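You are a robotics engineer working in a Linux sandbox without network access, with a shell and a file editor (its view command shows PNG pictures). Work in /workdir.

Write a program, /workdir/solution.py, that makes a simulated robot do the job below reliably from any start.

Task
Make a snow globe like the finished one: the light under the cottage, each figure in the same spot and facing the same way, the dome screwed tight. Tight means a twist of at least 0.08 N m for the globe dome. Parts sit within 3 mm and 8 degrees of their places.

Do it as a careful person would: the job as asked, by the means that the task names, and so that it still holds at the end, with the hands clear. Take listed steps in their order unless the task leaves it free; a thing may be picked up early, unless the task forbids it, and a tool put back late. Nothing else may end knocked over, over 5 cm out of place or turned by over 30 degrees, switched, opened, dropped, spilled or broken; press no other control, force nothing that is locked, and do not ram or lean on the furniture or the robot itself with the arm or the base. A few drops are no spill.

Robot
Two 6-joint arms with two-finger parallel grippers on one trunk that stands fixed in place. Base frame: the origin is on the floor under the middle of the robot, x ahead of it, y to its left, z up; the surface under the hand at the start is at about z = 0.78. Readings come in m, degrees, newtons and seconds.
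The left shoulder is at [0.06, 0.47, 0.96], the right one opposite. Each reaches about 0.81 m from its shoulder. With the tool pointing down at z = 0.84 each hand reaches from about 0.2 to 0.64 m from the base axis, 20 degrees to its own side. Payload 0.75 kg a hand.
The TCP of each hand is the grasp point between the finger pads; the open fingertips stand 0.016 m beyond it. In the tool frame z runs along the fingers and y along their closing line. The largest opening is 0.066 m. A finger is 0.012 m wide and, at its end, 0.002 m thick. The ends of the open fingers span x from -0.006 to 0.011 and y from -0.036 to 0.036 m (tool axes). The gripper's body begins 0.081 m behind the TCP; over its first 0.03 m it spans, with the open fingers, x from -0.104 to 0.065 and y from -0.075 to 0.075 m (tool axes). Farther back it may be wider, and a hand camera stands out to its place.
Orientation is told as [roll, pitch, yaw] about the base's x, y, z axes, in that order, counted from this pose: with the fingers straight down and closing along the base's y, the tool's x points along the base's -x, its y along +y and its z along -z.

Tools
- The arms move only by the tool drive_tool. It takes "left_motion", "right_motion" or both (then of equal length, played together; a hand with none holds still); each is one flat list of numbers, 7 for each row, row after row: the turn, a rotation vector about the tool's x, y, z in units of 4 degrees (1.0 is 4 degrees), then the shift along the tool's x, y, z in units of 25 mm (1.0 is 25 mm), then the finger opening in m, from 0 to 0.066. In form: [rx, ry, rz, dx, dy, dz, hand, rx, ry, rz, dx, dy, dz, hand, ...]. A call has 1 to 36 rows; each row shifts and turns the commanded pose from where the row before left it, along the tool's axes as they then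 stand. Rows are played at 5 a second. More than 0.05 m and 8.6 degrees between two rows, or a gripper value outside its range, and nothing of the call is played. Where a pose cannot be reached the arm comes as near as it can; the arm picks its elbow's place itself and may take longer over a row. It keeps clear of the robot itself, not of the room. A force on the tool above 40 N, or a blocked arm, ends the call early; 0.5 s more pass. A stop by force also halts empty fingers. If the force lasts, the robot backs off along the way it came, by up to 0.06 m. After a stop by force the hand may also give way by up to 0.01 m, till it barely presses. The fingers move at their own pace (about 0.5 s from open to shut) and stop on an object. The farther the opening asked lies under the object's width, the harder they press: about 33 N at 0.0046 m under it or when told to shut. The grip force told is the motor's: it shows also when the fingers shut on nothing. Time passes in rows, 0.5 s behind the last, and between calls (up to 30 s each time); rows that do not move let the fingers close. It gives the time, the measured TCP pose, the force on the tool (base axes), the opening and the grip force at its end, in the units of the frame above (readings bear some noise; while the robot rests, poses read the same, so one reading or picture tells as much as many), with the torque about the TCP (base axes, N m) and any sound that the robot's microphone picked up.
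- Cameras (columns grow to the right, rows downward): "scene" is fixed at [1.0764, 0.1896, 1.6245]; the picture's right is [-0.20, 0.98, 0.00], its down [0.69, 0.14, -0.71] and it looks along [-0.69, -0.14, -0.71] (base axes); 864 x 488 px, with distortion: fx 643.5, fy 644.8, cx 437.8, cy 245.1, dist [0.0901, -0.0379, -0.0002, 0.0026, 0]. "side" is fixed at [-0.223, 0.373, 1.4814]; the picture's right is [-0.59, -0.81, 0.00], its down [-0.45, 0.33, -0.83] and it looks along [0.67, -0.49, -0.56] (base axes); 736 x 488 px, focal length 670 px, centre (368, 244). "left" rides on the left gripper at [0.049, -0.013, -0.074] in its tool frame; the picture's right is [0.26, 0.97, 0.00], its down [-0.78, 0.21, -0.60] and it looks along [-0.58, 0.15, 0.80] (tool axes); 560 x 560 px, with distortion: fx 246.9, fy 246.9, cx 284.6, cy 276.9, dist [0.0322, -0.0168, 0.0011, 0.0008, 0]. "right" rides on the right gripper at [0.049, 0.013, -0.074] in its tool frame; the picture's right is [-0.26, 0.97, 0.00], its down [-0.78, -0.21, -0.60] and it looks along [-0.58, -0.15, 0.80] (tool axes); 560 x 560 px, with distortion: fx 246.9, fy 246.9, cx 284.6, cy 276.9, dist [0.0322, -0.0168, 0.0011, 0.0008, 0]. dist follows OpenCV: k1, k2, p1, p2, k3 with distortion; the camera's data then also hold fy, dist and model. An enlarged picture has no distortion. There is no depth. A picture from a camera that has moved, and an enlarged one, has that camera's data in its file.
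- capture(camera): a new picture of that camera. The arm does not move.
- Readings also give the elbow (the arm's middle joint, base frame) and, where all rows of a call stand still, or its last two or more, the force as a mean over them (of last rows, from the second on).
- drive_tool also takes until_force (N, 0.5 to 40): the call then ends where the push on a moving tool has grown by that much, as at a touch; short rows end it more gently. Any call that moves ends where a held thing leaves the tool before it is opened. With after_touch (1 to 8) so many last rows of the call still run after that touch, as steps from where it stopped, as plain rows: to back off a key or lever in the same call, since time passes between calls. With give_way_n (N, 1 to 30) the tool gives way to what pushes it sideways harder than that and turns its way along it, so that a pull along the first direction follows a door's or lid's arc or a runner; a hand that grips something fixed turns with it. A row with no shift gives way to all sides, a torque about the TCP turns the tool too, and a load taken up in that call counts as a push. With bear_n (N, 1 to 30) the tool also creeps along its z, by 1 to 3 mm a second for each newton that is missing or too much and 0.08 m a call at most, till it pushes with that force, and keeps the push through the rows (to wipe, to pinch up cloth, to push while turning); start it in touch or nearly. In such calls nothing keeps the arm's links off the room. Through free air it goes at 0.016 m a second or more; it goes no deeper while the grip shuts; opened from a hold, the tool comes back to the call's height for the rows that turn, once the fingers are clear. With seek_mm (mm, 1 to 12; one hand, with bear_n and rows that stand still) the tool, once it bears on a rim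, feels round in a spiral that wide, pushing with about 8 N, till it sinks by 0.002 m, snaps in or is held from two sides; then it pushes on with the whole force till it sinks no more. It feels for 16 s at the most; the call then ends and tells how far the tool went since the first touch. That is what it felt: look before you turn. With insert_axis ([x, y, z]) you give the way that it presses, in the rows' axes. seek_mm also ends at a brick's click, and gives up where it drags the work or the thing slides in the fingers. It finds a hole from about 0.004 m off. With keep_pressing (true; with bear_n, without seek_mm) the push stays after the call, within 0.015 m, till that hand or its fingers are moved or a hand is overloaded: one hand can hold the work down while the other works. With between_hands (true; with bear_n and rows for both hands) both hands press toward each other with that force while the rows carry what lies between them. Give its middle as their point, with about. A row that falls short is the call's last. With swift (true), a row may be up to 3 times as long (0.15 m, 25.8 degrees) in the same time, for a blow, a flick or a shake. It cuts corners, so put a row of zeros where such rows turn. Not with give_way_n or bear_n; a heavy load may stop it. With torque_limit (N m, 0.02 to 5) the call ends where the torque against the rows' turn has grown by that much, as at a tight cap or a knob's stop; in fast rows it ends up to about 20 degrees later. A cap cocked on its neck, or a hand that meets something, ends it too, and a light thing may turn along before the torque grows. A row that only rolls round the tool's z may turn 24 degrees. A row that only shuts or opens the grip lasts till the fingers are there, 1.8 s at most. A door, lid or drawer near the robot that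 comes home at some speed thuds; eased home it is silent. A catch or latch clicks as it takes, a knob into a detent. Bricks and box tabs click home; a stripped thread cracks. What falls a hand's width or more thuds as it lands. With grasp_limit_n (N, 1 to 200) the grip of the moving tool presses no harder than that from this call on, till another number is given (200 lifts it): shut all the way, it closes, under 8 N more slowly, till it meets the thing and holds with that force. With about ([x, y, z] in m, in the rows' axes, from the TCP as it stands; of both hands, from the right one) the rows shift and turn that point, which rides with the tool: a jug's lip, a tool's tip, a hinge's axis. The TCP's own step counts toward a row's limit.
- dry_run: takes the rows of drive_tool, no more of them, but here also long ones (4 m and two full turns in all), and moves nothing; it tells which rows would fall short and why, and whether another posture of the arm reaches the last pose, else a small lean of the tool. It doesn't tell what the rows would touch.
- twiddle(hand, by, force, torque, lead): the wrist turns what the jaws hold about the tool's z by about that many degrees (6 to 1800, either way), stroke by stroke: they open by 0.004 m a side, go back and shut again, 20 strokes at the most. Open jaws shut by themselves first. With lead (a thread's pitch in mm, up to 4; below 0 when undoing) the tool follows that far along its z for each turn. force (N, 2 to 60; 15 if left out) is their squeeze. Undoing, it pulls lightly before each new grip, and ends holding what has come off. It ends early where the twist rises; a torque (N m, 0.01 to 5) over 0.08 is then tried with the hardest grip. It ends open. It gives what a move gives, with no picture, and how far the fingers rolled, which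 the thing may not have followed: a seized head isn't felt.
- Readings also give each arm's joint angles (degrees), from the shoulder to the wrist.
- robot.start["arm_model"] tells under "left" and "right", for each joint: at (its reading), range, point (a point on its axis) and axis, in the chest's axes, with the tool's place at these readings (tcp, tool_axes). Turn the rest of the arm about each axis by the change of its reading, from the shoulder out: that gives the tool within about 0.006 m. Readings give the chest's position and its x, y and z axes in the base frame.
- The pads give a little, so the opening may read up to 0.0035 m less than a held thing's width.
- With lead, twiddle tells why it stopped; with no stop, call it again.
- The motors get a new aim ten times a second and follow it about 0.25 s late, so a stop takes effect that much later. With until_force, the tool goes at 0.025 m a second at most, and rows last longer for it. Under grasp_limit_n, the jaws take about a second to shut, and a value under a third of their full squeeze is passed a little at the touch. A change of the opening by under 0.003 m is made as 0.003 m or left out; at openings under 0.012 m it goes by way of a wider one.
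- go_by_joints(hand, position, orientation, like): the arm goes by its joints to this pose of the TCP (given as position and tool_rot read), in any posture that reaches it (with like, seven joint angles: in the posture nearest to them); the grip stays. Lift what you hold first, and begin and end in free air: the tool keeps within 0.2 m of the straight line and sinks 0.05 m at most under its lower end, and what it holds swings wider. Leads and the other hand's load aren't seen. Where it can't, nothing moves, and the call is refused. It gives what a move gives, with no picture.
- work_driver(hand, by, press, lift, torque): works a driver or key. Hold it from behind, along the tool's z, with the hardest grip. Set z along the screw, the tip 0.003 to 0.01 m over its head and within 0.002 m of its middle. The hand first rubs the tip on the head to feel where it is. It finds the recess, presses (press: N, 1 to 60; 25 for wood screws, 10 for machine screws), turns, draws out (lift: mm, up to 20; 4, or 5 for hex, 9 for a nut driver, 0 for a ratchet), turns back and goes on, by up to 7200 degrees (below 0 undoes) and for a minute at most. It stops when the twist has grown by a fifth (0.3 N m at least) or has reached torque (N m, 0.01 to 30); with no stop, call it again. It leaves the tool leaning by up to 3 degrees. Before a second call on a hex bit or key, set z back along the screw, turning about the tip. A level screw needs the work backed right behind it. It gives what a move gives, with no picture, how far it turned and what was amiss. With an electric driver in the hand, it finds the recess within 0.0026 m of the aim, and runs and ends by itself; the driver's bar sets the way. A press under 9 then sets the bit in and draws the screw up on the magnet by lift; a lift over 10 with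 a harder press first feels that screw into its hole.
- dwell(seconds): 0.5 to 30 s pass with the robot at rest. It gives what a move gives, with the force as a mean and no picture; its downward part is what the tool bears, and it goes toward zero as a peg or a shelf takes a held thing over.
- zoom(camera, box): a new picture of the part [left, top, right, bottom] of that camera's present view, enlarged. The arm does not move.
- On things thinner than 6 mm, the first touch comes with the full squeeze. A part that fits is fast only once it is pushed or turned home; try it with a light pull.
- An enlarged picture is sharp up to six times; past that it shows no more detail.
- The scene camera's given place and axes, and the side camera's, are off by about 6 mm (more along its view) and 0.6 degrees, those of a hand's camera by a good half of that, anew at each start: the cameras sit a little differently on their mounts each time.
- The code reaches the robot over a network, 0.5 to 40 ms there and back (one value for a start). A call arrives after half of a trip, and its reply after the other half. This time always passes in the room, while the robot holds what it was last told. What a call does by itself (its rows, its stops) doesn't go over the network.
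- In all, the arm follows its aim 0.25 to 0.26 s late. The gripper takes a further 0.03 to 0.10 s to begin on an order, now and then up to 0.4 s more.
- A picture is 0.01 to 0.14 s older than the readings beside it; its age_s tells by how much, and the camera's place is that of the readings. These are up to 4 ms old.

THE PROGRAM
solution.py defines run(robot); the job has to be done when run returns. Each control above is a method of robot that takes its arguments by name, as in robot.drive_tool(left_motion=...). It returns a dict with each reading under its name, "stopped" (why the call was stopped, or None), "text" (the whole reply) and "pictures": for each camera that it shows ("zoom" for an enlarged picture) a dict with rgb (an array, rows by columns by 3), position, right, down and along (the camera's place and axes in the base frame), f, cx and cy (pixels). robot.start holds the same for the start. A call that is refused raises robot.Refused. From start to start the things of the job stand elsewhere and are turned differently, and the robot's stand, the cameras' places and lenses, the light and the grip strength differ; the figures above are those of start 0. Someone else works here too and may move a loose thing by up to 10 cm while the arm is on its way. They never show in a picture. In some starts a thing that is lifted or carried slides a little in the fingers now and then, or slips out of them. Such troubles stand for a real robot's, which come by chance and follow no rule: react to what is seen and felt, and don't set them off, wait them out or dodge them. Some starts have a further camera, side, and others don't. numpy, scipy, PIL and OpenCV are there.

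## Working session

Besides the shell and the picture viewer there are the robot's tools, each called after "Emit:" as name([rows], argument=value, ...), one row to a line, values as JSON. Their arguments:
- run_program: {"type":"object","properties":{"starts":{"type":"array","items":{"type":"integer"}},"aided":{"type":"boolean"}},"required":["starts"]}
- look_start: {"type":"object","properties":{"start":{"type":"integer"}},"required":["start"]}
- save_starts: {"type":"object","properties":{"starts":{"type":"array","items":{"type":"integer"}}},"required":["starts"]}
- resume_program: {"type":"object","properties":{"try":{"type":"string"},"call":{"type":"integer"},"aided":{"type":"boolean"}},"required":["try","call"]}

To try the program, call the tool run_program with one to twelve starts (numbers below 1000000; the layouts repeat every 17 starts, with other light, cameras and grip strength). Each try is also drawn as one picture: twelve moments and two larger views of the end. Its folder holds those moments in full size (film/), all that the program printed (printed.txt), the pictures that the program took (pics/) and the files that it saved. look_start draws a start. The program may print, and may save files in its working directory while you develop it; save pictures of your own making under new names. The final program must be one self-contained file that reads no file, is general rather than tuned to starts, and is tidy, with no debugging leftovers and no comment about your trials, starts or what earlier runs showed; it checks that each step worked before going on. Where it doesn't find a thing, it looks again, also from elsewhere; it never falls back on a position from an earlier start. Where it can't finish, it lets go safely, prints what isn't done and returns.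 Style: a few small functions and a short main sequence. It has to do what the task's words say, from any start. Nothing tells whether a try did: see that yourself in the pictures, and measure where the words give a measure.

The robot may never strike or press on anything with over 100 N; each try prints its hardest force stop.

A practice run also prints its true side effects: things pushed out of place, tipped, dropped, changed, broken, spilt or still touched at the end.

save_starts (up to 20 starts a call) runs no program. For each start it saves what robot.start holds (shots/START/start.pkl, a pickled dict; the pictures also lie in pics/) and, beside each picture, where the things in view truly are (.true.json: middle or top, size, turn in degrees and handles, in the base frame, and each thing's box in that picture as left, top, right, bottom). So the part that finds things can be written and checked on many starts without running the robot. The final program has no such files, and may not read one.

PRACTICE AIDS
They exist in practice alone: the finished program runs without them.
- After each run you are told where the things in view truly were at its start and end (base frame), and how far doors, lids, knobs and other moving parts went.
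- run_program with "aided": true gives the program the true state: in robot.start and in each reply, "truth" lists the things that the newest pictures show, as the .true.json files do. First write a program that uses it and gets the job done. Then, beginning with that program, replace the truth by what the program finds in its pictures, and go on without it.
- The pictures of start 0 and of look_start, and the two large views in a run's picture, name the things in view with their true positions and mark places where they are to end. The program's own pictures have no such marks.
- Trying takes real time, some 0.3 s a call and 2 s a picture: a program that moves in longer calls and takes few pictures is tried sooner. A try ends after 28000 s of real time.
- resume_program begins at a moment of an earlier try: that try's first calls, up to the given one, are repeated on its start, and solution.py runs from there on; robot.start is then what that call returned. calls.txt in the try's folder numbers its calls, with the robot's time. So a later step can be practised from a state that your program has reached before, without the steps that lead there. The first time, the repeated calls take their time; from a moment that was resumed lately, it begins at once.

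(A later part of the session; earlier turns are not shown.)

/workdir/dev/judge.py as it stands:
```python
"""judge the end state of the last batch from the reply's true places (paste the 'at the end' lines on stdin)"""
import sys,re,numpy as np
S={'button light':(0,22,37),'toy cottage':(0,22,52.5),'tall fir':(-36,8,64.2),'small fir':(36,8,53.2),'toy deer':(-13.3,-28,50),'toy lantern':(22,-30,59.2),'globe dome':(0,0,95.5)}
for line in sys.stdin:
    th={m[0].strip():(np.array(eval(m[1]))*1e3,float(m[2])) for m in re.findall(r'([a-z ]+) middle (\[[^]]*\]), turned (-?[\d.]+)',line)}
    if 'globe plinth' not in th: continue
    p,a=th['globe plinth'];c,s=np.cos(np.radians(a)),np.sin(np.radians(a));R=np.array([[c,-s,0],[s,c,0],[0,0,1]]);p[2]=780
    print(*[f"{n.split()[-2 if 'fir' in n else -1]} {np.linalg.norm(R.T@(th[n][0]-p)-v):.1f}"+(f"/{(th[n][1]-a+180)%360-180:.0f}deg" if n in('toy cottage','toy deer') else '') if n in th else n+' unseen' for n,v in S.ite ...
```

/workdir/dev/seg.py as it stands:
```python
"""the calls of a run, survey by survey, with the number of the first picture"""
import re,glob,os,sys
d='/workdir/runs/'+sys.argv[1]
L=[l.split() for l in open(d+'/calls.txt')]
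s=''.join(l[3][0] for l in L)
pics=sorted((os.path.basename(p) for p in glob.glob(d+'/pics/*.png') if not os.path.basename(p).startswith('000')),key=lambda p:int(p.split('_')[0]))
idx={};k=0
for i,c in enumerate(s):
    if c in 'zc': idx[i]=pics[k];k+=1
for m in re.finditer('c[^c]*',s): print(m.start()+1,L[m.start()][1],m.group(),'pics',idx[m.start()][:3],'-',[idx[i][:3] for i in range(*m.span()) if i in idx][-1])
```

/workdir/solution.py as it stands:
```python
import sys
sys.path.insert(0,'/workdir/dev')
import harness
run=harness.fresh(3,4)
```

```bash
cd /workdir && cp dev/core.py solution.py && grep -v "^ *[0-9]* CP\|CHECK" runs/107*/log.txt | sed 's/  */ /g' | cut -c1-190
```

```text
 423 SURVEY v7 sam 59 0.321,-0.469,0 y-1 | pli 63 0.365,-0.113,0 y-2 | dom 70 0.390,-0.283,0 | boa 79 0.351,0.073,1 y89 | tal 80 0.349,0.205,0 | sma 86 0.349,-0.029,14 tilt99 | lan 80 0.386,
 423 == no plan small fir
 423 ROOM before [('small fir', [0.377, -0.05, 0.79], -49.0), ('plinth', [0.367, -0.135, 0.798], -1.0)]
 423 ROOM after [('small fir', [0.377, -0.05, 0.79], -49.0), ('plinth', [0.367, -0.135, 0.798], -1.0)] 17s
 423 PRINT Trying again: the small fir cannot be brought to its place by either hand
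 423 SURVEY v11 tal 80 0.349,0.205,0 | sma 72 0.349,-0.029,14 tilt99 | lan 80 0.386,0.126,6
 423 == no plan small fir
 423 ROOM before [('small fir', [0.377, -0.05, 0.79], -49.0), ('plinth', [0.367, -0.135, 0.798], -1.0)]
 423 SHOVE board 56 cost 7.7 right [0.42, -0.028, 0.802] [-18.8 19.3 -0.0] 1s
 423 SHOVE plinth 67 cost 8.0 right [0.334, -0.039, 0.802] [ 9.6 -25.2 -0.0] 1s
 486 fingers [-3.8 0.9 3.0] 0.68 [-3.5 0.8 2.9] 0.72 [-3.4 0.7 3.0] 0.78 rival 0.69
 486 v13 plinth 0.61 shift [-10.3 29.4] [ 0.0 0.0 0.5 -0.0 0.1 3.6]
 486 v14 plinth 0.60 shift [-0.4 -0.1] [ 0.0 0.0 -0.6 -0.0 0.0 -0.0]
 486 prepared right cam [ 3.5 -0.8 -3.0] off [ 0.0 0.3 0.1 -3.4 -1.7 -0.2] sh [-10.7 29.3 0.0]
 498 v15 small fir 0.70 shift [-7.8 2.0] [ 0.0 0.0 -1.0 0.0 -1.4 2.7]
 527 ROOM after [('small fir', [0.377, -0.05, 0.79], -49.0), ('plinth', [0.367, -0.135, 0.798], -1.0)] 74s
 527 SURVEY v19 boa 80 0.351,0.081,1 y92 | tal 80 0.349,0.205,0 | sma 89 0.349,-0.029,14 tilt98 | lan 81 0.383,0.136,6
 527 == no plan small fir
 527 ROOM before [('small fir', [0.377, -0.05, 0.79], -49.0), ('plinth', [0.367, -0.135, 0.798], -1.0)]
 527 SHOVE plinth 67 cost 8.0 right [0.331, -0.037, 0.802] [ 11.1 -24.6 -0.0] 1s
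 560 v21 small fir 0.81 shift [12.0 -4.2] [ 0.0 0.0 -2.0 -0.1 3.9 3.1]
 584 ROOM after [('small fir', [0.377, -0.05, 0.79], -49.0), ('plinth', [0.37, -0.144, 0.798], 0.0)] 56s
 584 SURVEY v25 pli 65 0.368,-0.121,0 y-0 | tal 80 0.349,0.205,0 | sma 89 0.349,-0.029,14 tilt99 | lan 82 0.383,0.136,6
 584 == no plan small fir
 584 ROOM before [('small fir', [0.377, -0.05, 0.79], -49.0), ('plinth', [0.37, -0.144, 0.798], 0.0)]
 584 ROOM after [('small fir', [0.377, -0.05, 0.79], -49.0), ('plinth', [0.37, -0.144, 0.798], 0.0)] 19s
 584 PRINT Trying again: the small fir cannot be brought to its place by either hand
 584 SURVEY v29 tal 81 0.349,0.205,0 | sma 72 0.349,-0.029,14 tilt98 | lan 81 0.383,0.136,6
 584 == small fir left lean [-22.0 -20.0] w 0.0179 bite (1.5, 3) from [0.349, -0.029, 0.794] to [0.37, 0.1, 0.811] 5.9s
 638 fingers [-1.8 -1.1 2.9] 0.58 [-1.6 -0.9 2.6] 0.66 [-1.6 -1.0 2.5] 0.69 rival 0.6
 638 v31 board 0.84 shift [ 5.5 17.1] [ 0.0 0.0 -0.7 -0.3 0.3 -1.6]
 638 v32 board 0.81 shift [-0.3 0.5] [ 0.0 0.0 -0.0 0.1 0.0 -0.0]
 638 prepared left cam [ 1.6 1.0 -2.6] off [-0.0 0.2 0.1 0.6 0.6 0.1] sh [ 5.1 17.6 0.0]
 646 SURVEY v34 tal 79 0.349,0.205,0 | lan 81 0.383,0.136,6
 646 == small fir right lean [2.0 0.0] w 0.0179 bite (1.5, 3) from [0.349, -0.029, 0.794] to [0.378, 0.026, 0.811] 5.7s
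 662 v36 small fir 0.85 shift [-3.9 1.2] [ 0.0 0.0 1.3 -0.1 2.0 3.7]
 667 v37 small fir 0.79 shift [-0.5 1.1] [ 0.0 0.0 0.4 -0.0 0.4 -0.1]
 676 gap 16.3 F 27.5 miss [ 0.1 -0.3 -0.6] trim [2.3 2.7 7.1]
 710 before letting go TRUE rel [-58.0 139.0 -27.2] yaw 120 tilt 100 pl [0.37, -0.144] 0.0
 710 after TRUE rel [-58.0 139.0 -27.2] yaw 119 tilt 100 pl [0.37, -0.144] 0.0
 720 SURVEY v39 tal 80 0.349,0.205,0 | lan 83 0.383,0.136,6
 720 == small fir right lean [ 60.0 -40.0] w 0.0218 bite (5, 3) from [0.378, 0.026, 0.811] to seat 5.6s
 736 v41 small fir 0.65 shift [4.0 7.9] [ 0.0 0.0 -4.5 0.1 1.0 -0.7]
 744 v42 small fir 0.26 shift [-5.2 -4.1] [ 0.0 0.0 -0.9 -0.0 0.4 0.3]
 748 gap 20.2 F 26.8 miss [-0.9 0.0 0.4] trim [-0.2 0.8 1.5]
 761 v43 plinth 0.57 shift [-1.2 -3.4] held 0.35 moved 10.9,16.9 rel [-11.0 -5.0 78.1] tilt [15.9 -5.6] Fz 6.4 miss [-0.9 0.0 0.4] then [ 64.2 -145.2 104.7]
 768 v44 plinth 0.53 shift [0.8 0.8] held 0.33 moved 3.3,5.0 rel [ 1.3 -1.4 41.5] tilt [-3.1 4.0] Fz 5.4 miss [-0.1 -0.4 -1.4] then [0.0 0.0 0.0]
 771 v45 plinth 0.58 shift [0.4 0.4] held 0.33 moved 1.7,1.2 rel [ 0.1 -0.4 14.2] tilt [-0.8 0.6] Fz 5.2 miss [-0.1 -0.7 0.4] then [0.0 0.0 0.0]
 778 v46 plinth 0.57 shift [0.1 0.3] held 0.33 moved 1.1,1.6 rel [ 0.1 -1.2 0.6] tilt [0.0 1.8] Fz 3.8 miss [ 0.1 0.1 -1.5] then [ -0.3 -0.7 -10.8]
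 780 v47 plinth 0.59 shift [-0.0 0.1] held 0.36 moved 0.2,0.4 rel [-1.9 -2.5 -3.7] tilt [1.0 2.6] Fz 4.3 miss [ 0.1 0.1 -1.5] then [ -1.7 -1.4 -15.1]
 786 v48 plinth 0.56 shift [0.0 0.0] held 0.37 moved 2.0,1.1 rel [-2.3 -3.0 15.2] tilt [2.2 3.7] Fz 3.3 miss [1.1 0.4 1.0] then [0.0 0.0 0.0]
 811 v49 plinth 0.57 shift [0.0 0.4] held 0.36 moved 1.9,1.1 rel [1.2 0.7 4.2] tilt [0.6 1.5] Fz 4.3 miss [0.7 0.6 0.3] then [ 0.3 0.4 -10.1]
 814 v50 plinth 0.58 shift [0.1 0.1] held 0.34 moved 0.9,0.5 rel [-1.4 -0.1 -4.0] tilt [1.7 2.1] Fz 7.4 miss [0.7 0.6 0.3] then [ -1.5 0.3 -18.3]
 819 before letting go TRUE rel [6.0 3.0 9.7] yaw -13 tilt 9 pl [0.37, -0.144] 0.0
 819 after TRUE rel [-4.0 7.0 6.7] yaw -13 tilt 32 pl [0.37, -0.144] 0.0
 820 v51 plinth 0.56 shift [ 0.1 -0.1] [ 0.0 0.0 0.2 -0.1 -0.1 0.1]
 820 v52 SEAT small fir 0.12 [-0.5 0.3 4.1] tilt 0.2 yaw 0.1
 824 PRINT Trying again: the small fir does not sit in its place
 829 SURVEY v55 tal 80 0.349,0.205,0 | sma 88 0.413,-0.111,38 tilt32 | lan 81 0.383,0.136,6
 829 == small fir right lean [-1.0 30.0] w 0.0218 bite (5, 3) from [0.413, -0.111, 0.818] to seat 0.5s
 848 fingers [-3.5 0.9 3.6] 0.65 [-3.5 0.7 3.7] 0.70 [-3.5 0.7 3.4] 0.77 rival 0.7
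 848 v57 plinth 0.61 shift [-6.1 28.7] [0.0 0.0 0.3 0.1 0.2 2.5]
 848 v58 plinth 0.59 shift [-0.5 -0.3] [ 0.0 0.0 -0.3 -0.0 0.1 0.2]
 848 prepared right cam [ 3.5 -0.7 -3.6] off [ 0.0 0.3 0.1 -2.7 -1.4 -0.2] sh [-6.6 28.4 0.0]
 861 SURVEY v61 tal 81 0.349,0.205,0 | sma 89 0.413,-0.111,38 tilt32 | lan 82 0.383,0.136,6
 861 == small fir right lean [-1.0 30.0] w 0.0218 bite (5, 3) from [0.413, -0.111, 0.818] to seat 0.6s
 877 v63 small fir 0.81 shift [-2.8 -2.6] [ 0.0 0.0 -0.5 0.7 2.4 4.5]
 882 v64 small fir 0.79 shift [-2.3 1.5] [ 0.0 0.0 -0.2 -0.0 -0.5 -0.1]
 885 gap 20.4 F 27.3 miss [-0.0 0.1 -0.1] trim [1.2 1.5 4.1]
 895 v65 plinth 0.64 shift [-3.7 5.1] held 0.74 moved 0.7,1.1 rel [-2.7 2.1 79.8] tilt [0.8 4.1] Fz -0.2 miss [-0.0 0.1 -0.1] then [ 6.2 -5.0 73.4]
 900 v66 plinth 0.59 shift [-0.2 0.8] held 0.73 moved 0.3,0.7 rel [-0.3 1.8 45.7] tilt [-0.3 0.8] Fz 4.4 miss [0.0 1.1 0.6] then [0.0 0.0 0.0]
 903 v67 plinth 0.55 shift [-0.0 0.4] held 0.70 moved 0.4,0.4 rel [-0.7 -0.0 16.1] tilt [0.4 0.4] Fz 4.6 miss [-0.8 -0.0 0.3] then [0.0 0.0 0.0]
 909 v68 plinth 0.53 shift [0.2 0.5] held 0.64 moved 0.3,1.9 rel [-0.4 -0.3 2.2] tilt [-0.5 1.7] Fz 4.4 miss [-0.4 0.2 -0.1] then [ -0.0 -0.2 -10.0]
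 911 v69 plinth 0.53 shift [-0.2 0.3] held 0.61 moved 0.3,0.2 rel [-0.5 0.1 -0.1] tilt [-0.1 1.2] Fz 12.8 miss [-0.4 0.2 -0.1] then [ 0.2 0.1 -12.8]
 916 before letting go TRUE rel [ 0.0 1.0 -0.3] yaw -43 tilt 1 pl [0.37, -0.144] 0.0
 916 after TRUE rel [ 0.0 1.0 -0.3] yaw -43 tilt 0 pl [0.37, -0.144] 0.0
 917 v70 plinth 0.58 shift [-0.1 0.4] [ 0.0 0.0 0.2 -0.0 0.0 -0.0]
 917 v71 SEAT small fir 0.76 [-0.4 0.2 -0.0] tilt 0.5 yaw 0.1
 927 SURVEY v73 tal 80 0.349,0.205,0 | lan 81 0.383,0.136,6
 927 PRINT The snow globe is finished.
 927 FINAL cot ok tal BAD [ 14.0 322.0 -26.3] yaw 105 tilt 0 sma ok dee ok lan BAD [ -9.0 291.0 -20.3] yaw -87 tilt 0 dom BAD [ 24.0 -164.0 -25.5] yaw -71 tilt 0 plinth [0.37, -0.144] 0.0
 927 END
```

View /workdir/runs/107_start3016/film.png

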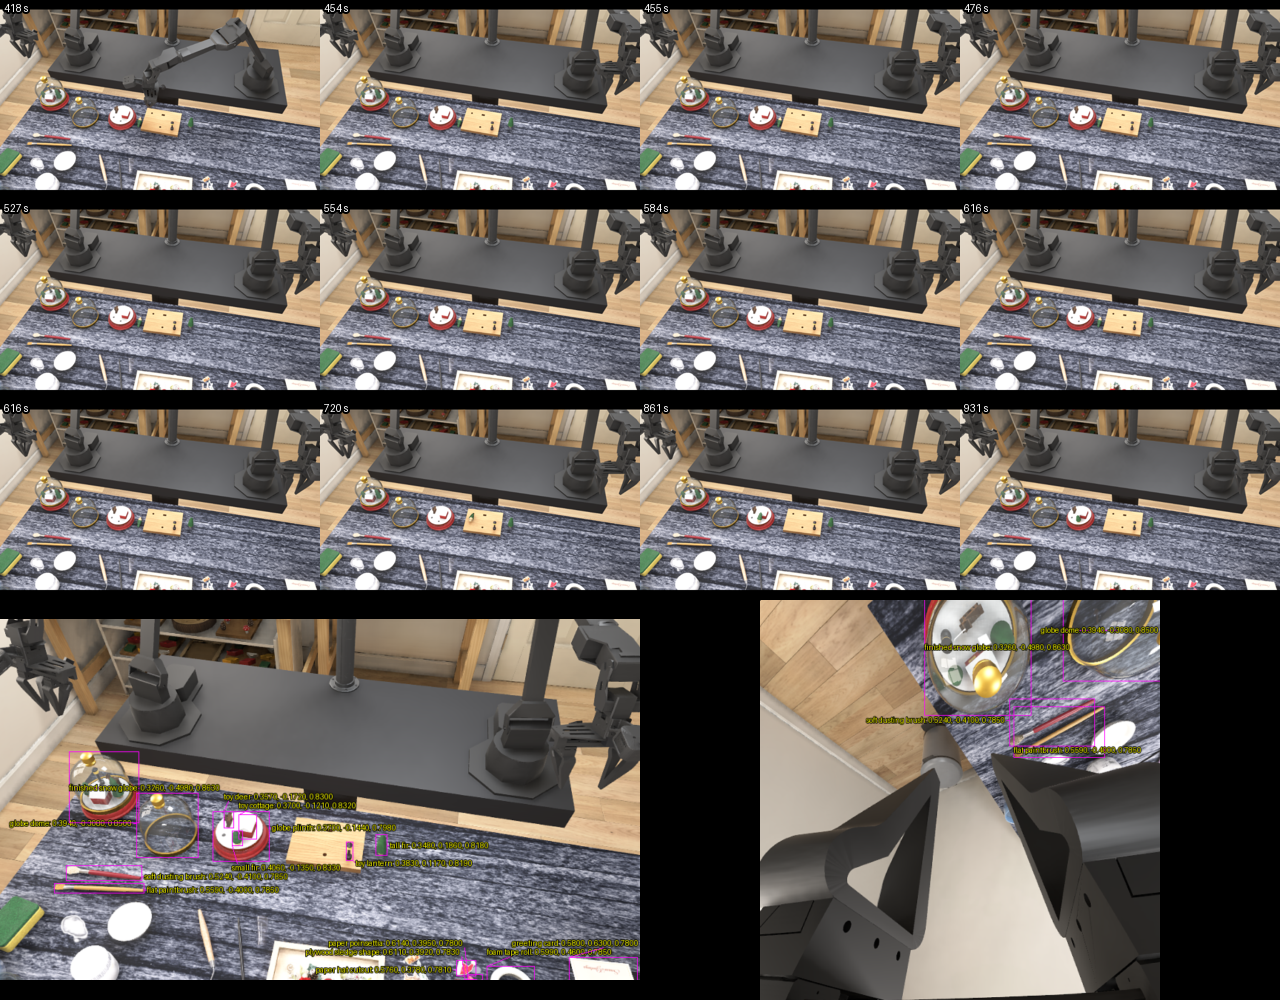

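```bash
cd /workdir && cp dev/core.py solution.py && cp dev/core.py dev/sol_107.py && python3 -c "import solution" && python3 -m pyflakes solution.py 2>/dev/null; awk 'length>132' solution.py | wc -l
```

```text
0
```

Emit:
run_program(starts=[339,340,3012,3026])

```text
start 339: the program ran to its end; ended at 939 s after 535 calls; force stops 0; side effects: none; picture: runs/108_start339/film.png
truly, at the start (base frame, m): globe plinth middle [0.337, -0.065, 0.798], turned 102.0 degrees; button light middle [0.409, 0.109, 0.792], turned -25.0 degrees; toy cottage middle [0.276, 0.155, 0.795], turned -171.0 degrees; tall fir middle [0.5, 0.067, 0.818], turned -114.0 degrees; small fir middle [0.263, 0.264, 0.807], turned 59.0 degrees; toy deer middle [0.325, 0.202, 0.81], turned -90.0 degrees; toy lantern middle [0.394, 0.258, 0.819], turned -90.0 degrees; globe dome middle [0.351, -0.227, 0.85], turned -96.0 degrees; figure board middle [0.36, 0.203, 0.788], turned -90.0 degrees; clear wrapper middle [0.587, 0.072, 0.785], its own corners [[0.553, 0.076, 0.78], [0.561, 0.052, 0.78], [0.62, 0.075, 0.78], [0.615, 0.089, 0.781]], 72% lying open; paste spatula middle [0.676, -0.006, 0.787], turned -147.0 degrees; fine paintbrush middle [0.65, 0.05, 0.783], turned 23.0 degrees; small sorting dish middle [0.625, -0.19, 0.793], turned -90.0 degrees; fox card middle [0.579, 0.377, 0.781], turned -48.0 degrees; soft dusting brush middle [0.524, -0.31, 0.785], turned -87.0 degrees; flat paintbrush middle [0.559, -0.3, 0.785], turned -82.0 degrees
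truly, at the end (base frame, m): globe plinth middle [0.338, -0.065, 0.798], turned 102.0 degrees; button light middle [0.317, -0.07, 0.817], turned 177.0 degrees; toy cottage middle [0.317, -0.07, 0.832], turned 102.0 degrees; tall fir middle [0.337, -0.102, 0.844], turned -93.0 degrees; small fir middle [0.322, -0.031, 0.833], turned 135.0 degrees; toy deer middle [0.368, -0.072, 0.83], turned 102.0 degrees; toy lantern middle [0.363, -0.038, 0.839], turned -95.0 degrees; globe dome middle [0.338, -0.065, 0.876], turned -153.0 degrees; finished snow globe middle [0.344, -0.396, 0.863], turned -105.0 degrees; paper hat cutout middle [0.576, 0.478, 0.781], turned 101.0 degrees; foam tape roll middle [0.599, 0.56, 0.785], turned -90.0 degrees; plywood sledge shape middle [0.611, 0.492, 0.783], turned 70.0 degrees; paper poinsettia middle [0.614, 0.495, 0.78], turned 63.0 degrees; fox card middle [0.579, 0.377, 0.781], turned -48.0 degrees; soft dusting brush middle [0.524, -0.31, 0.785], turned -87.0 degrees; paper baubles cutout middle [0.627, 0.457, 0.782], turned -131.0 degrees
The snow globe is finished.

start 340: the program ran to its end; ended at 800 s after 488 calls; force stops 0; side effects: none; picture: runs/108_start340/film.png
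truly, at the start (base frame, m): globe plinth middle [0.499, -0.135, 0.798], turned -16.0 degrees; button light middle [0.373, -0.119, 0.792], turned -84.0 degrees; toy cottage middle [0.357, -0.195, 0.8], turned 93.0 degrees; tall fir middle [0.558, 0.003, 0.818], turned -49.0 degrees; small fir middle [0.426, 0.194, 0.807], turned 72.0 degrees; toy deer middle [0.362, 0.058, 0.81], turned -93.0 degrees; toy lantern middle [0.434, 0.11, 0.819], turned -93.0 degrees; globe dome middle [0.391, -0.323, 0.85], turned 7.0 degrees; figure board middle [0.397, 0.056, 0.788], turned -93.0 degrees; clear wrapper middle [0.637, -0.028, 0.785], its own corners [[0.603, -0.024, 0.78], [0.611, -0.049, 0.78], [0.67, -0.025, 0.78], [0.665, -0.011, 0.781]], 72% lying open; fox card middle [0.629, 0.277, 0.781], turned -48.0 degrees; paste spatula middle [0.726, -0.106, 0.787], turned -147.0 degrees; finished snow globe middle [0.399, -0.497, 0.863], turned -85.0 degrees; fine paintbrush middle [0.7, -0.05, 0.783], turned 23.0 degrees; small sorting dish middle [0.675, -0.29, 0.793], turned -90.0 degrees; soft dusting brush middle [0.574, -0.41, 0.785], turned -87.0 degrees
truly, at the end (base frame, m): globe plinth middle [0.502, -0.143, 0.798], turned -12.0 degrees; button light middle [0.506, -0.121, 0.817], turned -117.0 degrees; toy cottage middle [0.507, -0.122, 0.832], turned -12.0 degrees; tall fir middle [0.468, -0.128, 0.844], turned -65.0 degrees; small fir middle [0.538, -0.143, 0.833], turned 118.0 degrees; toy deer middle [0.483, -0.168, 0.83], turned -13.0 degrees; toy lantern middle [0.517, -0.177, 0.839], turned -25.0 degrees; globe dome middle [0.502, -0.143, 0.876], turned 114.0 degrees; finished snow globe middle [0.399, -0.497, 0.863], turned -85.0 degrees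; soft dusting brush middle [0.574, -0.41, 0.785], turned -87.0 degrees; flat paintbrush middle [0.609, -0.4, 0.785], turned -82.0 degrees; foam tape roll middle [0.649, 0.459, 0.785], turned -90.0 degrees; greeting card middle [0.63, 0.63, 0.78], turned -84.0 degrees; paper hat cutout middle [0.626, 0.378, 0.781], turned 101.0 degrees
The snow globe is finished.

start 3012: the program ran to its end; ended at 873 s after 534 calls; force stops 0; side effects: none; picture: runs/108_start3012/film.png
truly, at the start (base frame, m): globe plinth middle [0.365, -0.176, 0.798], turned 180.0 degrees; button light middle [0.481, -0.04, 0.792], turned 101.0 degrees; toy cottage middle [0.472, 0.112, 0.8], turned -68.0 degrees; tall fir middle [0.409, 0.251, 0.818], turned -139.0 degrees; small fir middle [0.461, -0.266, 0.807], turned -163.0 degrees; toy deer middle [0.312, 0.026, 0.81], turned -88.0 degrees; toy lantern middle [0.38, 0.085, 0.819], turned -88.0 degrees; globe dome middle [0.344, -0.337, 0.85], turned -13.0 degrees; figure board middle [0.347, 0.028, 0.788], turned -88.0 degrees; clear wrapper middle [0.587, -0.028, 0.785], its own corners [[0.553, -0.024, 0.78], [0.561, -0.049, 0.78], [0.62, -0.025, 0.78], [0.615, -0.011, 0.781]], 72% lying open; fine paintbrush middle [0.65, -0.05, 0.783], turned 23.0 degrees; paste spatula middle [0.676, -0.106, 0.787], turned -147.0 degrees; fox card middle [0.579, 0.277, 0.781], turned -48.0 degrees; Christmas frame middle [0.707, 0.122, 0.794], turned -86.0 degrees; finished snow globe middle [0.327, -0.503, 0.863], turned -85.0 degrees; frosted paper sprig middle [0.604, 0.301, 0.78], turned 45.0 degrees
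truly, at the end (base frame, m): globe plinth middle [0.366, -0.174, 0.798], turned 180.0 degrees; button light middle [0.367, -0.196, 0.817], turned 8.0 degrees; toy cottage middle [0.366, -0.196, 0.832], turned 180.0 degrees; tall fir middle [0.402, -0.182, 0.844], turned -164.0 degrees; small fir middle [0.33, -0.182, 0.833], turned -99.0 degrees; toy deer middle [0.379, -0.146, 0.83], turned -180.0 degrees; toy lantern middle [0.344, -0.144, 0.839], turned 158.0 degrees; globe dome middle [0.366, -0.174, 0.876], turned 113.0 degrees; finished snow globe middle [0.327, -0.503, 0.863], turned -85.0 degrees; soft dusting brush middle [0.524, -0.41, 0.785], turned -87.0 degrees; flat paintbrush middle [0.559, -0.4, 0.785], turned -82.0 degrees; foam tape roll middle [0.599, 0.459, 0.785], turned -90.0 degrees; greeting card middle [0.58, 0.63, 0.78], turned -84.0 degrees; paper hat cutout middle [0.576, 0.378, 0.781], turned 101.0 degrees; plywood sledge shape middle [0.611, 0.392, 0.783], turned 70.0 degrees; paper poinsettia middle [0.614, 0.395, 0.78], turned 63.0 degrees
The snow globe is finished.

start 3026: the program ran to its end; ended at 962 s after 515 calls; force stops 0; side effects: none; picture: runs/108_start3026/film.png
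truly, at the start (base frame, m): globe plinth middle [0.499, -0.135, 0.798], turned -16.0 degrees; button light middle [0.373, -0.119, 0.792], turned -84.0 degrees; toy cottage middle [0.357, -0.195, 0.8], turned 93.0 degrees; tall fir middle [0.558, 0.003, 0.818], turned -49.0 degrees; small fir middle [0.426, 0.194, 0.807], turned 72.0 degrees; toy deer middle [0.362, 0.058, 0.81], turned -93.0 degrees; toy lantern middle [0.434, 0.11, 0.819], turned -93.0 degrees; globe dome middle [0.391, -0.323, 0.85], turned 7.0 degrees; figure board middle [0.396, 0.057, 0.788], turned -93.0 degrees; clear wrapper middle [0.637, -0.028, 0.785], its own corners [[0.603, -0.024, 0.78], [0.611, -0.048, 0.78], [0.67, -0.025, 0.78], [0.665, -0.011, 0.781]], 72% lying open; fox card middle [0.629, 0.277, 0.781], turned -48.0 degrees; fine paintbrush middle [0.7, -0.05, 0.783], turned 23.0 degrees; frosted paper sprig middle [0.654, 0.301, 0.78], turned 45.0 degrees; finished snow globe middle [0.399, -0.497, 0.863], turned -85.0 degrees; paper deer cutout middle [0.677, 0.282, 0.781], turned 23.0 degrees
truly, at the end (base frame, m): globe plinth middle [0.494, -0.134, 0.798], turned -24.0 degrees; button light middle [0.502, -0.113, 0.817], turned -32.0 degrees; toy cottage middle [0.503, -0.114, 0.832], turned -24.0 degrees; tall fir middle [0.465, -0.112, 0.844], turned -23.0 degrees; small fir middle [0.529, -0.141, 0.833], turned 80.0 degrees; toy deer middle [0.471, -0.154, 0.83], turned -24.0 degrees; toy lantern middle [0.502, -0.17, 0.839], turned -65.0 degrees; globe dome middle [0.494, -0.134, 0.876], turned -104.0 degrees; finished snow globe middle [0.399, -0.497, 0.863], turned -85.0 degrees; soft dusting brush middle [0.574, -0.41, 0.785], turned -87.0 degrees; flat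 paintbrush middle [0.609, -0.4, 0.785], turned -82.0 degrees; foam tape roll middle [0.649, 0.46, 0.785], turned -90.0 degrees; greeting card middle [0.63, 0.63, 0.78], turned -84.0 degrees; paper hat cutout middle [0.626, 0.378, 0.781], turned 101.0 degrees
The snow globe is finished.
```

```bash
cd /workdir && python3 dev/judge.py <<'E'
globe plinth middle [0.338, -0.065, 0.798], turned 102.0 degrees; button light middle [0.317, -0.07, 0.817], turned 177.0 degrees; toy cottage middle [0.317, -0.07, 0.832], turned 102.0 degrees; tall fir middle [0.337, -0.102, 0.844], turned -93.0 degrees; small fir middle [0.322, -0.031, 0.833], turned 135.0 degrees; toy deer middle [0.368, -0.072, 0.83], turned 102.0 degrees; toy lantern middle [0.363, -0.038, 0.839], turned -95.0 degrees; globe dome middle [0.338, -0.065, 0.876], turned -153.0 degrees
globe plinth middle [0.502, -0.143, 0.798], turned -12.0 degrees; button light middle [0.506, -0.121, 0.817], turned -117.0 degrees; toy cottage middle [0.507, -0.122, 0.832], turned -12.0 degrees; tall fir middle [0.468, -0.128, 0.844], turned -65.0 degrees; small fir middle [0.538, -0.143, 0.833], turned 118.0 degrees; toy deer middle [0.483, -0.168, 0.83], turned -13.0 degrees; toy lantern middle [0.517, -0.177, 0.839], turned -25.0 degrees; globe dome middle [0.502, -0.143, 0.876], turned 114.0 degrees
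globe plinth middle [0.366, -0.174, 0.798], turned 180.0 degrees; button light middle [0.367, -0.196, 0.817], turned 8.0 degrees; toy cottage middle [0.366, -0.196, 0.832], turned 180.0 degrees; tall fir middle [0.402, -0.182, 0.844], turned -164.0 degrees; small fir middle [0.33, -0.182, 0.833], turned -99.0 degrees; toy deer middle [0.379, -0.146, 0.83], turned -180.0 degrees; toy lantern middle [0.344, -0.144, 0.839], turned 158.0 degrees; globe dome middle [0.366, -0.174, 0.876], turned 113.0 degrees
globe plinth middle [0.494, -0.134, 0.798], turned -24.0 degrees; button light middle [0.502, -0.113, 0.817], turned -32.0 degrees; toy cottage middle [0.503, -0.114, 0.832], turned -24.0 degrees; tall fir middle [0.465, -0.112, 0.844], turned -23.0 degrees; small fir middle [0.529, -0.141, 0.833], turned 80.0 degrees; toy deer middle [0.471, -0.154, 0.83], turned -24.0 degrees; toy lantern middle [0.502, -0.17, 0.839], turned -65.0 degrees; globe dome middle [0.494, -0.134, 0.876], turned -104.0 degrees
E
python3 -c "print([(s,s%17) for s in (339,340,3012,3026,3076,3058,341,342,344,345,346,347,348,349,350,351,352,353,354,355)])"
```

```text
light 0.7 | cottage 0.8/0deg | tall 0.7 | small 0.8 | deer 0.2/0deg | lantern 0.8 | dome 0.5
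light 0.7 | cottage 0.8/0deg | tall 0.6 | small 1.0 | deer 0.4/-1deg | lantern 0.4 | dome 0.5
light 1.0 | cottage 0.5/0deg | tall 0.2 | small 0.2 | deer 0.3/0deg | lantern 0.2 | dome 0.5
light 1.3 | cottage 0.5/0deg | tall 0.7 | small 1.2 | deer 0.6/0deg | lantern 0.4 | dome 0.5
[(339, 16), (340, 0), (3012, 3), (3026, 0), (3076, 16), (3058, 15), (341, 1), (342, 2), (344, 4), (345, 5), (346, 6), (347, 7), (348, 8), (349, 9), (350, 10), (351, 11), (352, 12), (353, 13), (354, 14), (355, 15)]
```

View /workdir/runs/108_start3012/film.png

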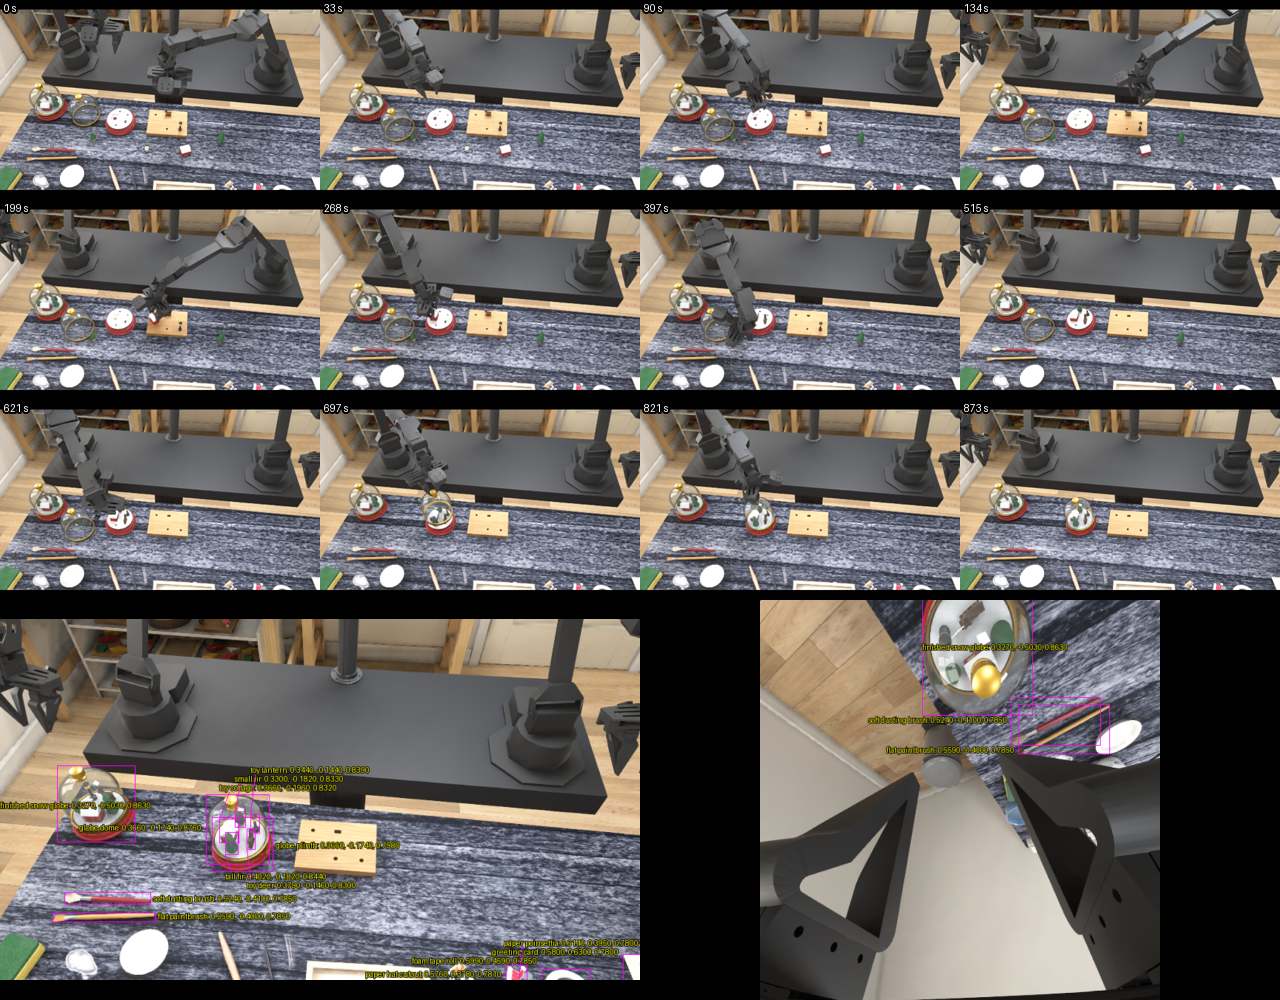

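Emit:
run_program(starts=[3058,3076,341,342])

```text
start 3058: the program ran to its end; ended at 1133 s after 611 calls; force stops 0; side effects: none; picture: runs/109_start3058/film.png
truly, at the start (base frame, m): globe plinth middle [0.383, -0.142, 0.798], turned -91.0 degrees; button light middle [0.261, 0.12, 0.792], turned 39.0 degrees; toy cottage middle [0.313, 0.229, 0.795], turned 1.0 degrees; tall fir middle [0.463, 0.027, 0.818], turned -100.0 degrees; small fir middle [0.27, -0.05, 0.807], turned 103.0 degrees; toy deer middle [0.319, 0.07, 0.81], turned -92.0 degrees; toy lantern middle [0.391, 0.123, 0.819], turned -92.0 degrees; globe dome middle [0.368, -0.324, 0.85], turned 132.0 degrees; figure board middle [0.354, 0.069, 0.788], turned -92.0 degrees; clear wrapper middle [0.587, -0.028, 0.785], its own corners [[0.553, -0.024, 0.78], [0.561, -0.049, 0.78], [0.62, -0.025, 0.78], [0.615, -0.011, 0.781]], 72% lying open; paste spatula middle [0.676, -0.106, 0.787], turned -147.0 degrees; fox card middle [0.579, 0.277, 0.781], turned -48.0 degrees; fine paintbrush middle [0.65, -0.05, 0.783], turned 23.0 degrees; small sorting dish middle [0.625, -0.29, 0.793], turned -90.0 degrees; frosted paper sprig middle [0.604, 0.301, 0.78], turned 45.0 degrees; paper deer cutout middle [0.627, 0.282, 0.781], turned 23.0 degrees
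truly, at the end (base frame, m): globe plinth middle [0.383, -0.142, 0.798], turned -91.0 degrees; button light middle [0.405, -0.143, 0.817], turned -31.0 degrees; toy cottage middle [0.405, -0.143, 0.832], turned -91.0 degrees; tall fir middle [0.392, -0.107, 0.844], turned 165.0 degrees; small fir middle [0.39, -0.178, 0.833], turned 110.0 degrees; toy deer middle [0.355, -0.129, 0.83], turned -91.0 degrees; toy lantern middle [0.352, -0.163, 0.839], turned -28.0 degrees; globe dome middle [0.383, -0.142, 0.876], turned 67.0 degrees; finished snow globe middle [0.38, -0.497, 0.863], turned -87.0 degrees; soft dusting brush middle [0.524, -0.41, 0.785], turned -87.0 degrees; foam tape roll middle [0.599, 0.459, 0.785], turned -90.0 degrees; greeting card middle [0.58, 0.63, 0.78], turned -84.0 degrees; flat paintbrush middle [0.559, -0.4, 0.785], turned -82.0 degrees; paper hat cutout middle [0.576, 0.378, 0.781], turned 101.0 degrees; plywood sledge shape middle [0.611, 0.392, 0.783], turned 70.0 degrees; paper poinsettia middle [0.614, 0.395, 0.78], turned 63.0 degrees
Trying again: the deer has turned too far between the fingers
The snow globe is finished.

start 3076: the program ran to its end; ended at 932 s after 478 calls; force stops 0; side effects: none; picture: runs/109_start3076/film.png
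truly, at the start (base frame, m): globe plinth middle [0.337, -0.065, 0.798], turned 102.0 degrees; button light middle [0.409, 0.109, 0.792], turned -25.0 degrees; toy cottage middle [0.276, 0.155, 0.795], turned -171.0 degrees; tall fir middle [0.5, 0.066, 0.818], turned -114.0 degrees; small fir middle [0.263, 0.264, 0.807], turned 59.0 degrees; toy deer middle [0.325, 0.202, 0.81], turned -90.0 degrees; toy lantern middle [0.395, 0.258, 0.819], turned -90.0 degrees; globe dome middle [0.351, -0.227, 0.85], turned -96.0 degrees; figure board middle [0.36, 0.203, 0.788], turned -90.0 degrees; clear wrapper middle [0.587, 0.072, 0.785], its own corners [[0.553, 0.076, 0.78], [0.561, 0.051, 0.78], [0.62, 0.075, 0.78], [0.615, 0.089, 0.781]], 72% lying open; fox card middle [0.579, 0.377, 0.781], turned -48.0 degrees; paste spatula middle [0.676, -0.006, 0.787], turned -147.0 degrees; fine paintbrush middle [0.65, 0.05, 0.783], turned 23.0 degrees; frosted paper sprig middle [0.604, 0.401, 0.78], turned 45.0 degrees
truly, at the end (base frame, m): globe plinth middle [0.339, -0.062, 0.798], turned 105.0 degrees; button light middle [0.318, -0.067, 0.817], turned -4.0 degrees; toy cottage middle [0.318, -0.068, 0.832], turned 105.0 degrees; tall fir middle [0.341, -0.099, 0.844], turned -64.0 degrees; small fir middle [0.322, -0.03, 0.833], turned 150.0 degrees; toy deer middle [0.369, -0.067, 0.83], turned 105.0 degrees; toy lantern middle [0.363, -0.033, 0.839], turned -103.0 degrees; globe dome middle [0.339, -0.062, 0.876], turned -158.0 degrees; finished snow globe middle [0.344, -0.396, 0.863], turned -105.0 degrees; paper hat cutout middle [0.576, 0.478, 0.781], turned 101.0 degrees; foam tape roll middle [0.599, 0.559, 0.785], turned -90.0 degrees; plywood sledge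 shape middle [0.611, 0.492, 0.783], turned 70.0 degrees; paper poinsettia middle [0.614, 0.495, 0.78], turned 63.0 degrees; fox card middle [0.579, 0.377, 0.781], turned -48.0 degrees; paper baubles cutout middle [0.627, 0.457, 0.782], turned -131.0 degrees; soft dusting brush middle [0.524, -0.31, 0.785], turned -87.0 degrees
The snow globe is finished.

start 341: the program ran to its end; ended at 841 s after 473 calls; force stops 0; side effects: none; picture: runs/109_start341/film.png
truly, at the start (base frame, m): globe plinth middle [0.428, -0.128, 0.798], turned -92.0 degrees; button light middle [0.292, -0.185, 0.792], turned 123.0 degrees; toy cottage middle [0.356, -0.009, 0.816], turned 164.0 degrees; tall fir middle [0.482, -0.025, 0.818], turned -92.0 degrees; small fir middle [0.419, 0.087, 0.807], turned -104.0 degrees; toy deer middle [0.282, 0.046, 0.81], turned -91.0 degrees; toy lantern middle [0.353, 0.1, 0.819], turned -91.0 degrees; globe dome middle [0.396, -0.314, 0.85], turned -113.0 degrees; figure board middle [0.317, 0.045, 0.788], turned -91.0 degrees; fox card middle [0.579, 0.277, 0.781], turned -48.0 degrees; clear wrapper middle [0.587, -0.028, 0.785], its own corners [[0.553, -0.024, 0.78], [0.561, -0.049, 0.78], [0.62, -0.025, 0.78], [0.615, -0.011, 0.781]], 72% lying open; frosted paper sprig middle [0.604, 0.301, 0.78], turned 45.0 degrees; paper deer cutout middle [0.627, 0.282, 0.781], turned 23.0 degrees; paper hat cutout middle [0.576, 0.378, 0.781], turned 101.0 degrees; paper leaf middle [0.636, 0.285, 0.78], turned 85.0 degrees; finished snow globe middle [0.367, -0.495, 0.863], turned -106.0 degrees
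truly, at the end (base frame, m): globe plinth middle [0.431, -0.128, 0.798], turned -91.0 degrees; button light middle [0.453, -0.127, 0.817], turned 134.0 degrees; toy cottage middle [0.453, -0.128, 0.832], turned -91.0 degrees; tall fir middle [0.44, -0.091, 0.844], turned -104.0 degrees; small fir middle [0.438, -0.163, 0.833], turned 159.0 degrees; toy deer middle [0.403, -0.114, 0.83], turned -91.0 degrees; toy lantern middle [0.4, -0.148, 0.839], turned -135.0 degrees; globe dome middle [0.431, -0.128, 0.876], turned 179.0 degrees; finished snow globe middle [0.367, -0.495, 0.863], turned -106.0 degrees; soft dusting brush middle [0.524, -0.41, 0.785], turned -87.0 degrees; flat paintbrush middle [0.559, -0.4, 0.785], turned -82.0 degrees; foam tape roll middle [0.599, 0.459, 0.785], turned -90.0 degrees; greeting card middle [0.58, 0.63, 0.78], turned -84.0 degrees; paper hat cutout middle [0.576, 0.378, 0.781], turned 101.0 degrees; plywood sledge shape middle [0.611, 0.392, 0.783], turned 70.0 degrees; paper poinsettia middle [0.614, 0.395, 0.78], turned 63.0 degrees
Trying again: the fingers did not close on the light
The snow globe is finished.

start 342: the program ran to its end; ended at 775 s after 500 calls; force stops 0; side effects: none; picture: runs/109_start342/film.png
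truly, at the start (base frame, m): globe plinth middle [0.489, -0.247, 0.798], turned -113.0 degrees; button light middle [0.468, 0.052, 0.792], turned -103.0 degrees; toy cottage middle [0.355, 0.048, 0.8], turned 28.0 degrees; tall fir middle [0.364, -0.167, 0.818], turned -7.0 degrees; small fir middle [0.39, -0.402, 0.807], turned 33.0 degrees; toy deer middle [0.415, -0.051, 0.81], turned -90.0 degrees; toy lantern middle [0.485, 0.005, 0.819], turned -90.0 degrees; globe dome middle [0.511, -0.416, 0.85], turned -90.0 degrees; greeting card middle [0.68, 0.53, 0.78], turned -84.0 degrees; patterned paper sheet middle [0.7, 0.705, 0.78], its own corners [[0.64, 0.774, 0.78], [0.631, 0.645, 0.78], [0.76, 0.635, 0.78], [0.77, 0.765, 0.78]], 100% lying open; figure board middle [0.45, -0.05, 0.788], turned -90.0 degrees; foam tape roll middle [0.699, 0.359, 0.785], turned -90.0 degrees; finished snow globe middle [0.454, -0.564, 0.863], turned -91.0 degrees
truly, at the end (base frame, m): globe plinth middle [0.487, -0.247, 0.798], turned -113.0 degrees; button light middle [0.508, -0.256, 0.817], turned -97.0 degrees; toy cottage middle [0.508, -0.255, 0.832], turned -113.0 degrees; tall fir middle [0.508, -0.217, 0.844], turned -131.0 degrees; small fir middle [0.481, -0.283, 0.833], turned 86.0 degrees; toy deer middle [0.467, -0.224, 0.83], turned -113.0 degrees; toy lantern middle [0.451, -0.256, 0.839], turned -110.0 degrees; globe dome middle [0.487, -0.247, 0.876], turned 44.0 degrees; finished snow globe middle [0.454, -0.564, 0.863], turned -91.0 degrees; soft dusting brush middle [0.624, -0.51, 0.785], turned -87.0 degrees; flat paintbrush middle [0.659, -0.5, 0.785], turned -82.0 degrees
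The snow globe is finished.
```

```bash
cd /workdir && python3 dev/judge.py <<'E'
globe plinth middle [0.383, -0.142, 0.798], turned -91.0 degrees; button light middle [0.405, -0.143, 0.817], turned -31.0 degrees; toy cottage middle [0.405, -0.143, 0.832], turned -91.0 degrees; tall fir middle [0.392, -0.107, 0.844], turned 165.0 degrees; small fir middle [0.39, -0.178, 0.833], turned 110.0 degrees; toy deer middle [0.355, -0.129, 0.83], turned -91.0 degrees; toy lantern middle [0.352, -0.163, 0.839], turned -28.0 degrees; globe dome middle [0.383, -0.142, 0.876], turned 67.0 degrees
globe plinth middle [0.339, -0.062, 0.798], turned 105.0 degrees; button light middle [0.318, -0.067, 0.817], turned -4.0 degrees; toy cottage middle [0.318, -0.068, 0.832], turned 105.0 degrees; tall fir middle [0.341, -0.099, 0.844], turned -64.0 degrees; small fir middle [0.322, -0.03, 0.833], turned 150.0 degrees; toy deer middle [0.369, -0.067, 0.83], turned 105.0 degrees; toy lantern middle [0.363, -0.033, 0.839], turned -103.0 degrees; globe dome middle [0.339, -0.062, 0.876], turned -158.0 degrees
globe plinth middle [0.431, -0.128, 0.798], turned -91.0 degrees; button light middle [0.453, -0.127, 0.817], turned 134.0 degrees; toy cottage middle [0.453, -0.128, 0.832], turned -91.0 degrees; tall fir middle [0.44, -0.091, 0.844], turned -104.0 degrees; small fir middle [0.438, -0.163, 0.833], turned 159.0 degrees; toy deer middle [0.403, -0.114, 0.83], turned -91.0 degrees; toy lantern middle [0.4, -0.148, 0.839], turned -135.0 degrees; globe dome middle [0.431, -0.128, 0.876], turned 179.0 degrees
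globe plinth middle [0.487, -0.247, 0.798], turned -113.0 degrees; button light middle [0.508, -0.256, 0.817], turned -97.0 degrees; toy cottage middle [0.508, -0.255, 0.832], turned -113.0 degrees; tall fir middle [0.508, -0.217, 0.844], turned -131.0 degrees; small fir middle [0.481, -0.283, 0.833], turned 86.0 degrees; toy deer middle [0.467, -0.224, 0.83], turned -113.0 degrees; toy lantern middle [0.451, -0.256, 0.839], turned -110.0 degrees; globe dome middle [0.487, -0.247, 0.876], turned 44.0 degrees
E
python3 dev/seg.py 109_start341 2>&1 | head -20; python3 dev/seg.py 109_start3058 2>&1 | head -20
```

```text
light 0.6 | cottage 0.8/0deg | tall 1.0 | small 0.4 | deer 0.8/0deg | lantern 0.8 | dome 0.5
light 0.7 | cottage 0.6/0deg | tall 0.5 | small 0.7 | deer 0.8/0deg | lantern 0.7 | dome 0.5
light 1.4 | cottage 0.6/0deg | tall 1.2 | small 1.2 | deer 0.3/0deg | lantern 1.6 | dome 0.5
light 0.9 | cottage 1.1/0deg | tall 0.5 | small 0.8 | deer 0.6/0deg | lantern 0.6 | dome 0.5
3 8.8 czzzzzzzzzzzzzzzzzddzdzdzzzd pics 004 - 035
31 46.4 cdzdddzzdddddddd pics 038 - 047
47 81.8 czzzzzzzzddzdzdzzzd pics 060 - 079
66 104.1 cdzddzdddddzzdzzdzzddddzzdzzddddzdd pics 082 - 120
101 164.0 czdzdzddzdddddzzdzzdzzddzzdzzddddzdd pics 124 - 161
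137 224.4 czdzddzdddddddzzddzzdzzdddzzdzzdddzzdzzdzzddzzdzzddddzdd pics 165 - 223
193 318.0 czddzdzdzzzd pics 227 - 238
205 345.1 czdzdddzddddddzddzdzddzddddd pics 240 - 264
233 416.5 czdzdddzdddddzzddzzdzzddzzdzzddddzdd pics 271 - 306
269 477.2 czdzdddzdddddzzddzzdzzdddzzdzzddddzdd pics 309 - 345
306 541.9 czdzddzdddddzzddzzdzzdddddzzdzzddddzdd pics 348 - 385
344 614.7 czdzddzdddddzzddzzdzzdzzddddzzdzzdzzdzzddddzdd pics 388 - 433
390 710.7 cdzddzddddddddddddddddddddddddddddddddzdzdddddddddddddddddddddddddddzdzdddddddzddd pics 436 - 516
472 840.8 cz pics 521 - 522
3 9.4 czzzzzzzzzzzzzzzzzzddzdzdzzzd pics 004 - 036
32 51.8 czzzzzzzzzzdzdddzddddddzzddzzdzzdddzzdzzddddzdd pics 039 - 092
79 122.1 czzzzzzzzzddzdzdzzzd pics 096 - 115
99 148.0 czdzdzdddzdddddddzddzddddd pics 118 - 142
125 211.7 czzzzzzzzzzzzdzdzdddzddddddddddzddzddddd pics 149 - 187
165 289.7 czdzdzdddzdddddddddzddzddddd pics 194 - 219
193 358.7 czdzdzddzdddddzzdzzdzzdddzzdzzddddzdd pics 225 - 261
230 419.6 czdzdddzddddddzzddzzdzzdddddddzzdzzdzzdd pics 265 - 304
270 500.9 cddddzddzddddd pics 308 - 316
284 538.0 czddzdzdzzzd pics 323 - 333
296 560.0 czdzdddzddddddddzzddzzdzzddddzzdzzddddzdd pics 335 - 375
337 645.7 czdzdddzdddddzzdzzdzzdddzzdzzddddzdd pics 378 - 412
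373 705.4 czdzdddzddddddddddzddzddddd pics 415 - 437
400 771.8 czzzzzzzzzzzzdzdddzdddddzzddzzdzzddzzdzzddddzdd pics 443 - 488
447 837.3 czdzddzddddddddzzdzzdzzddddddzzdzzddddzdd pics 491 - 530
488 920.6 czdzddzddddddzzddzzdzzdzzddzzdzzddddzdd pics 533 - 570
527 1001.5 cdzdzdddddddddddddddddddddddddddddddddzdzddddddddddddddddddddddddddddzdzdddddddzddd pics 573 - 654
610 1132.6 cz pics 658 - 659
```

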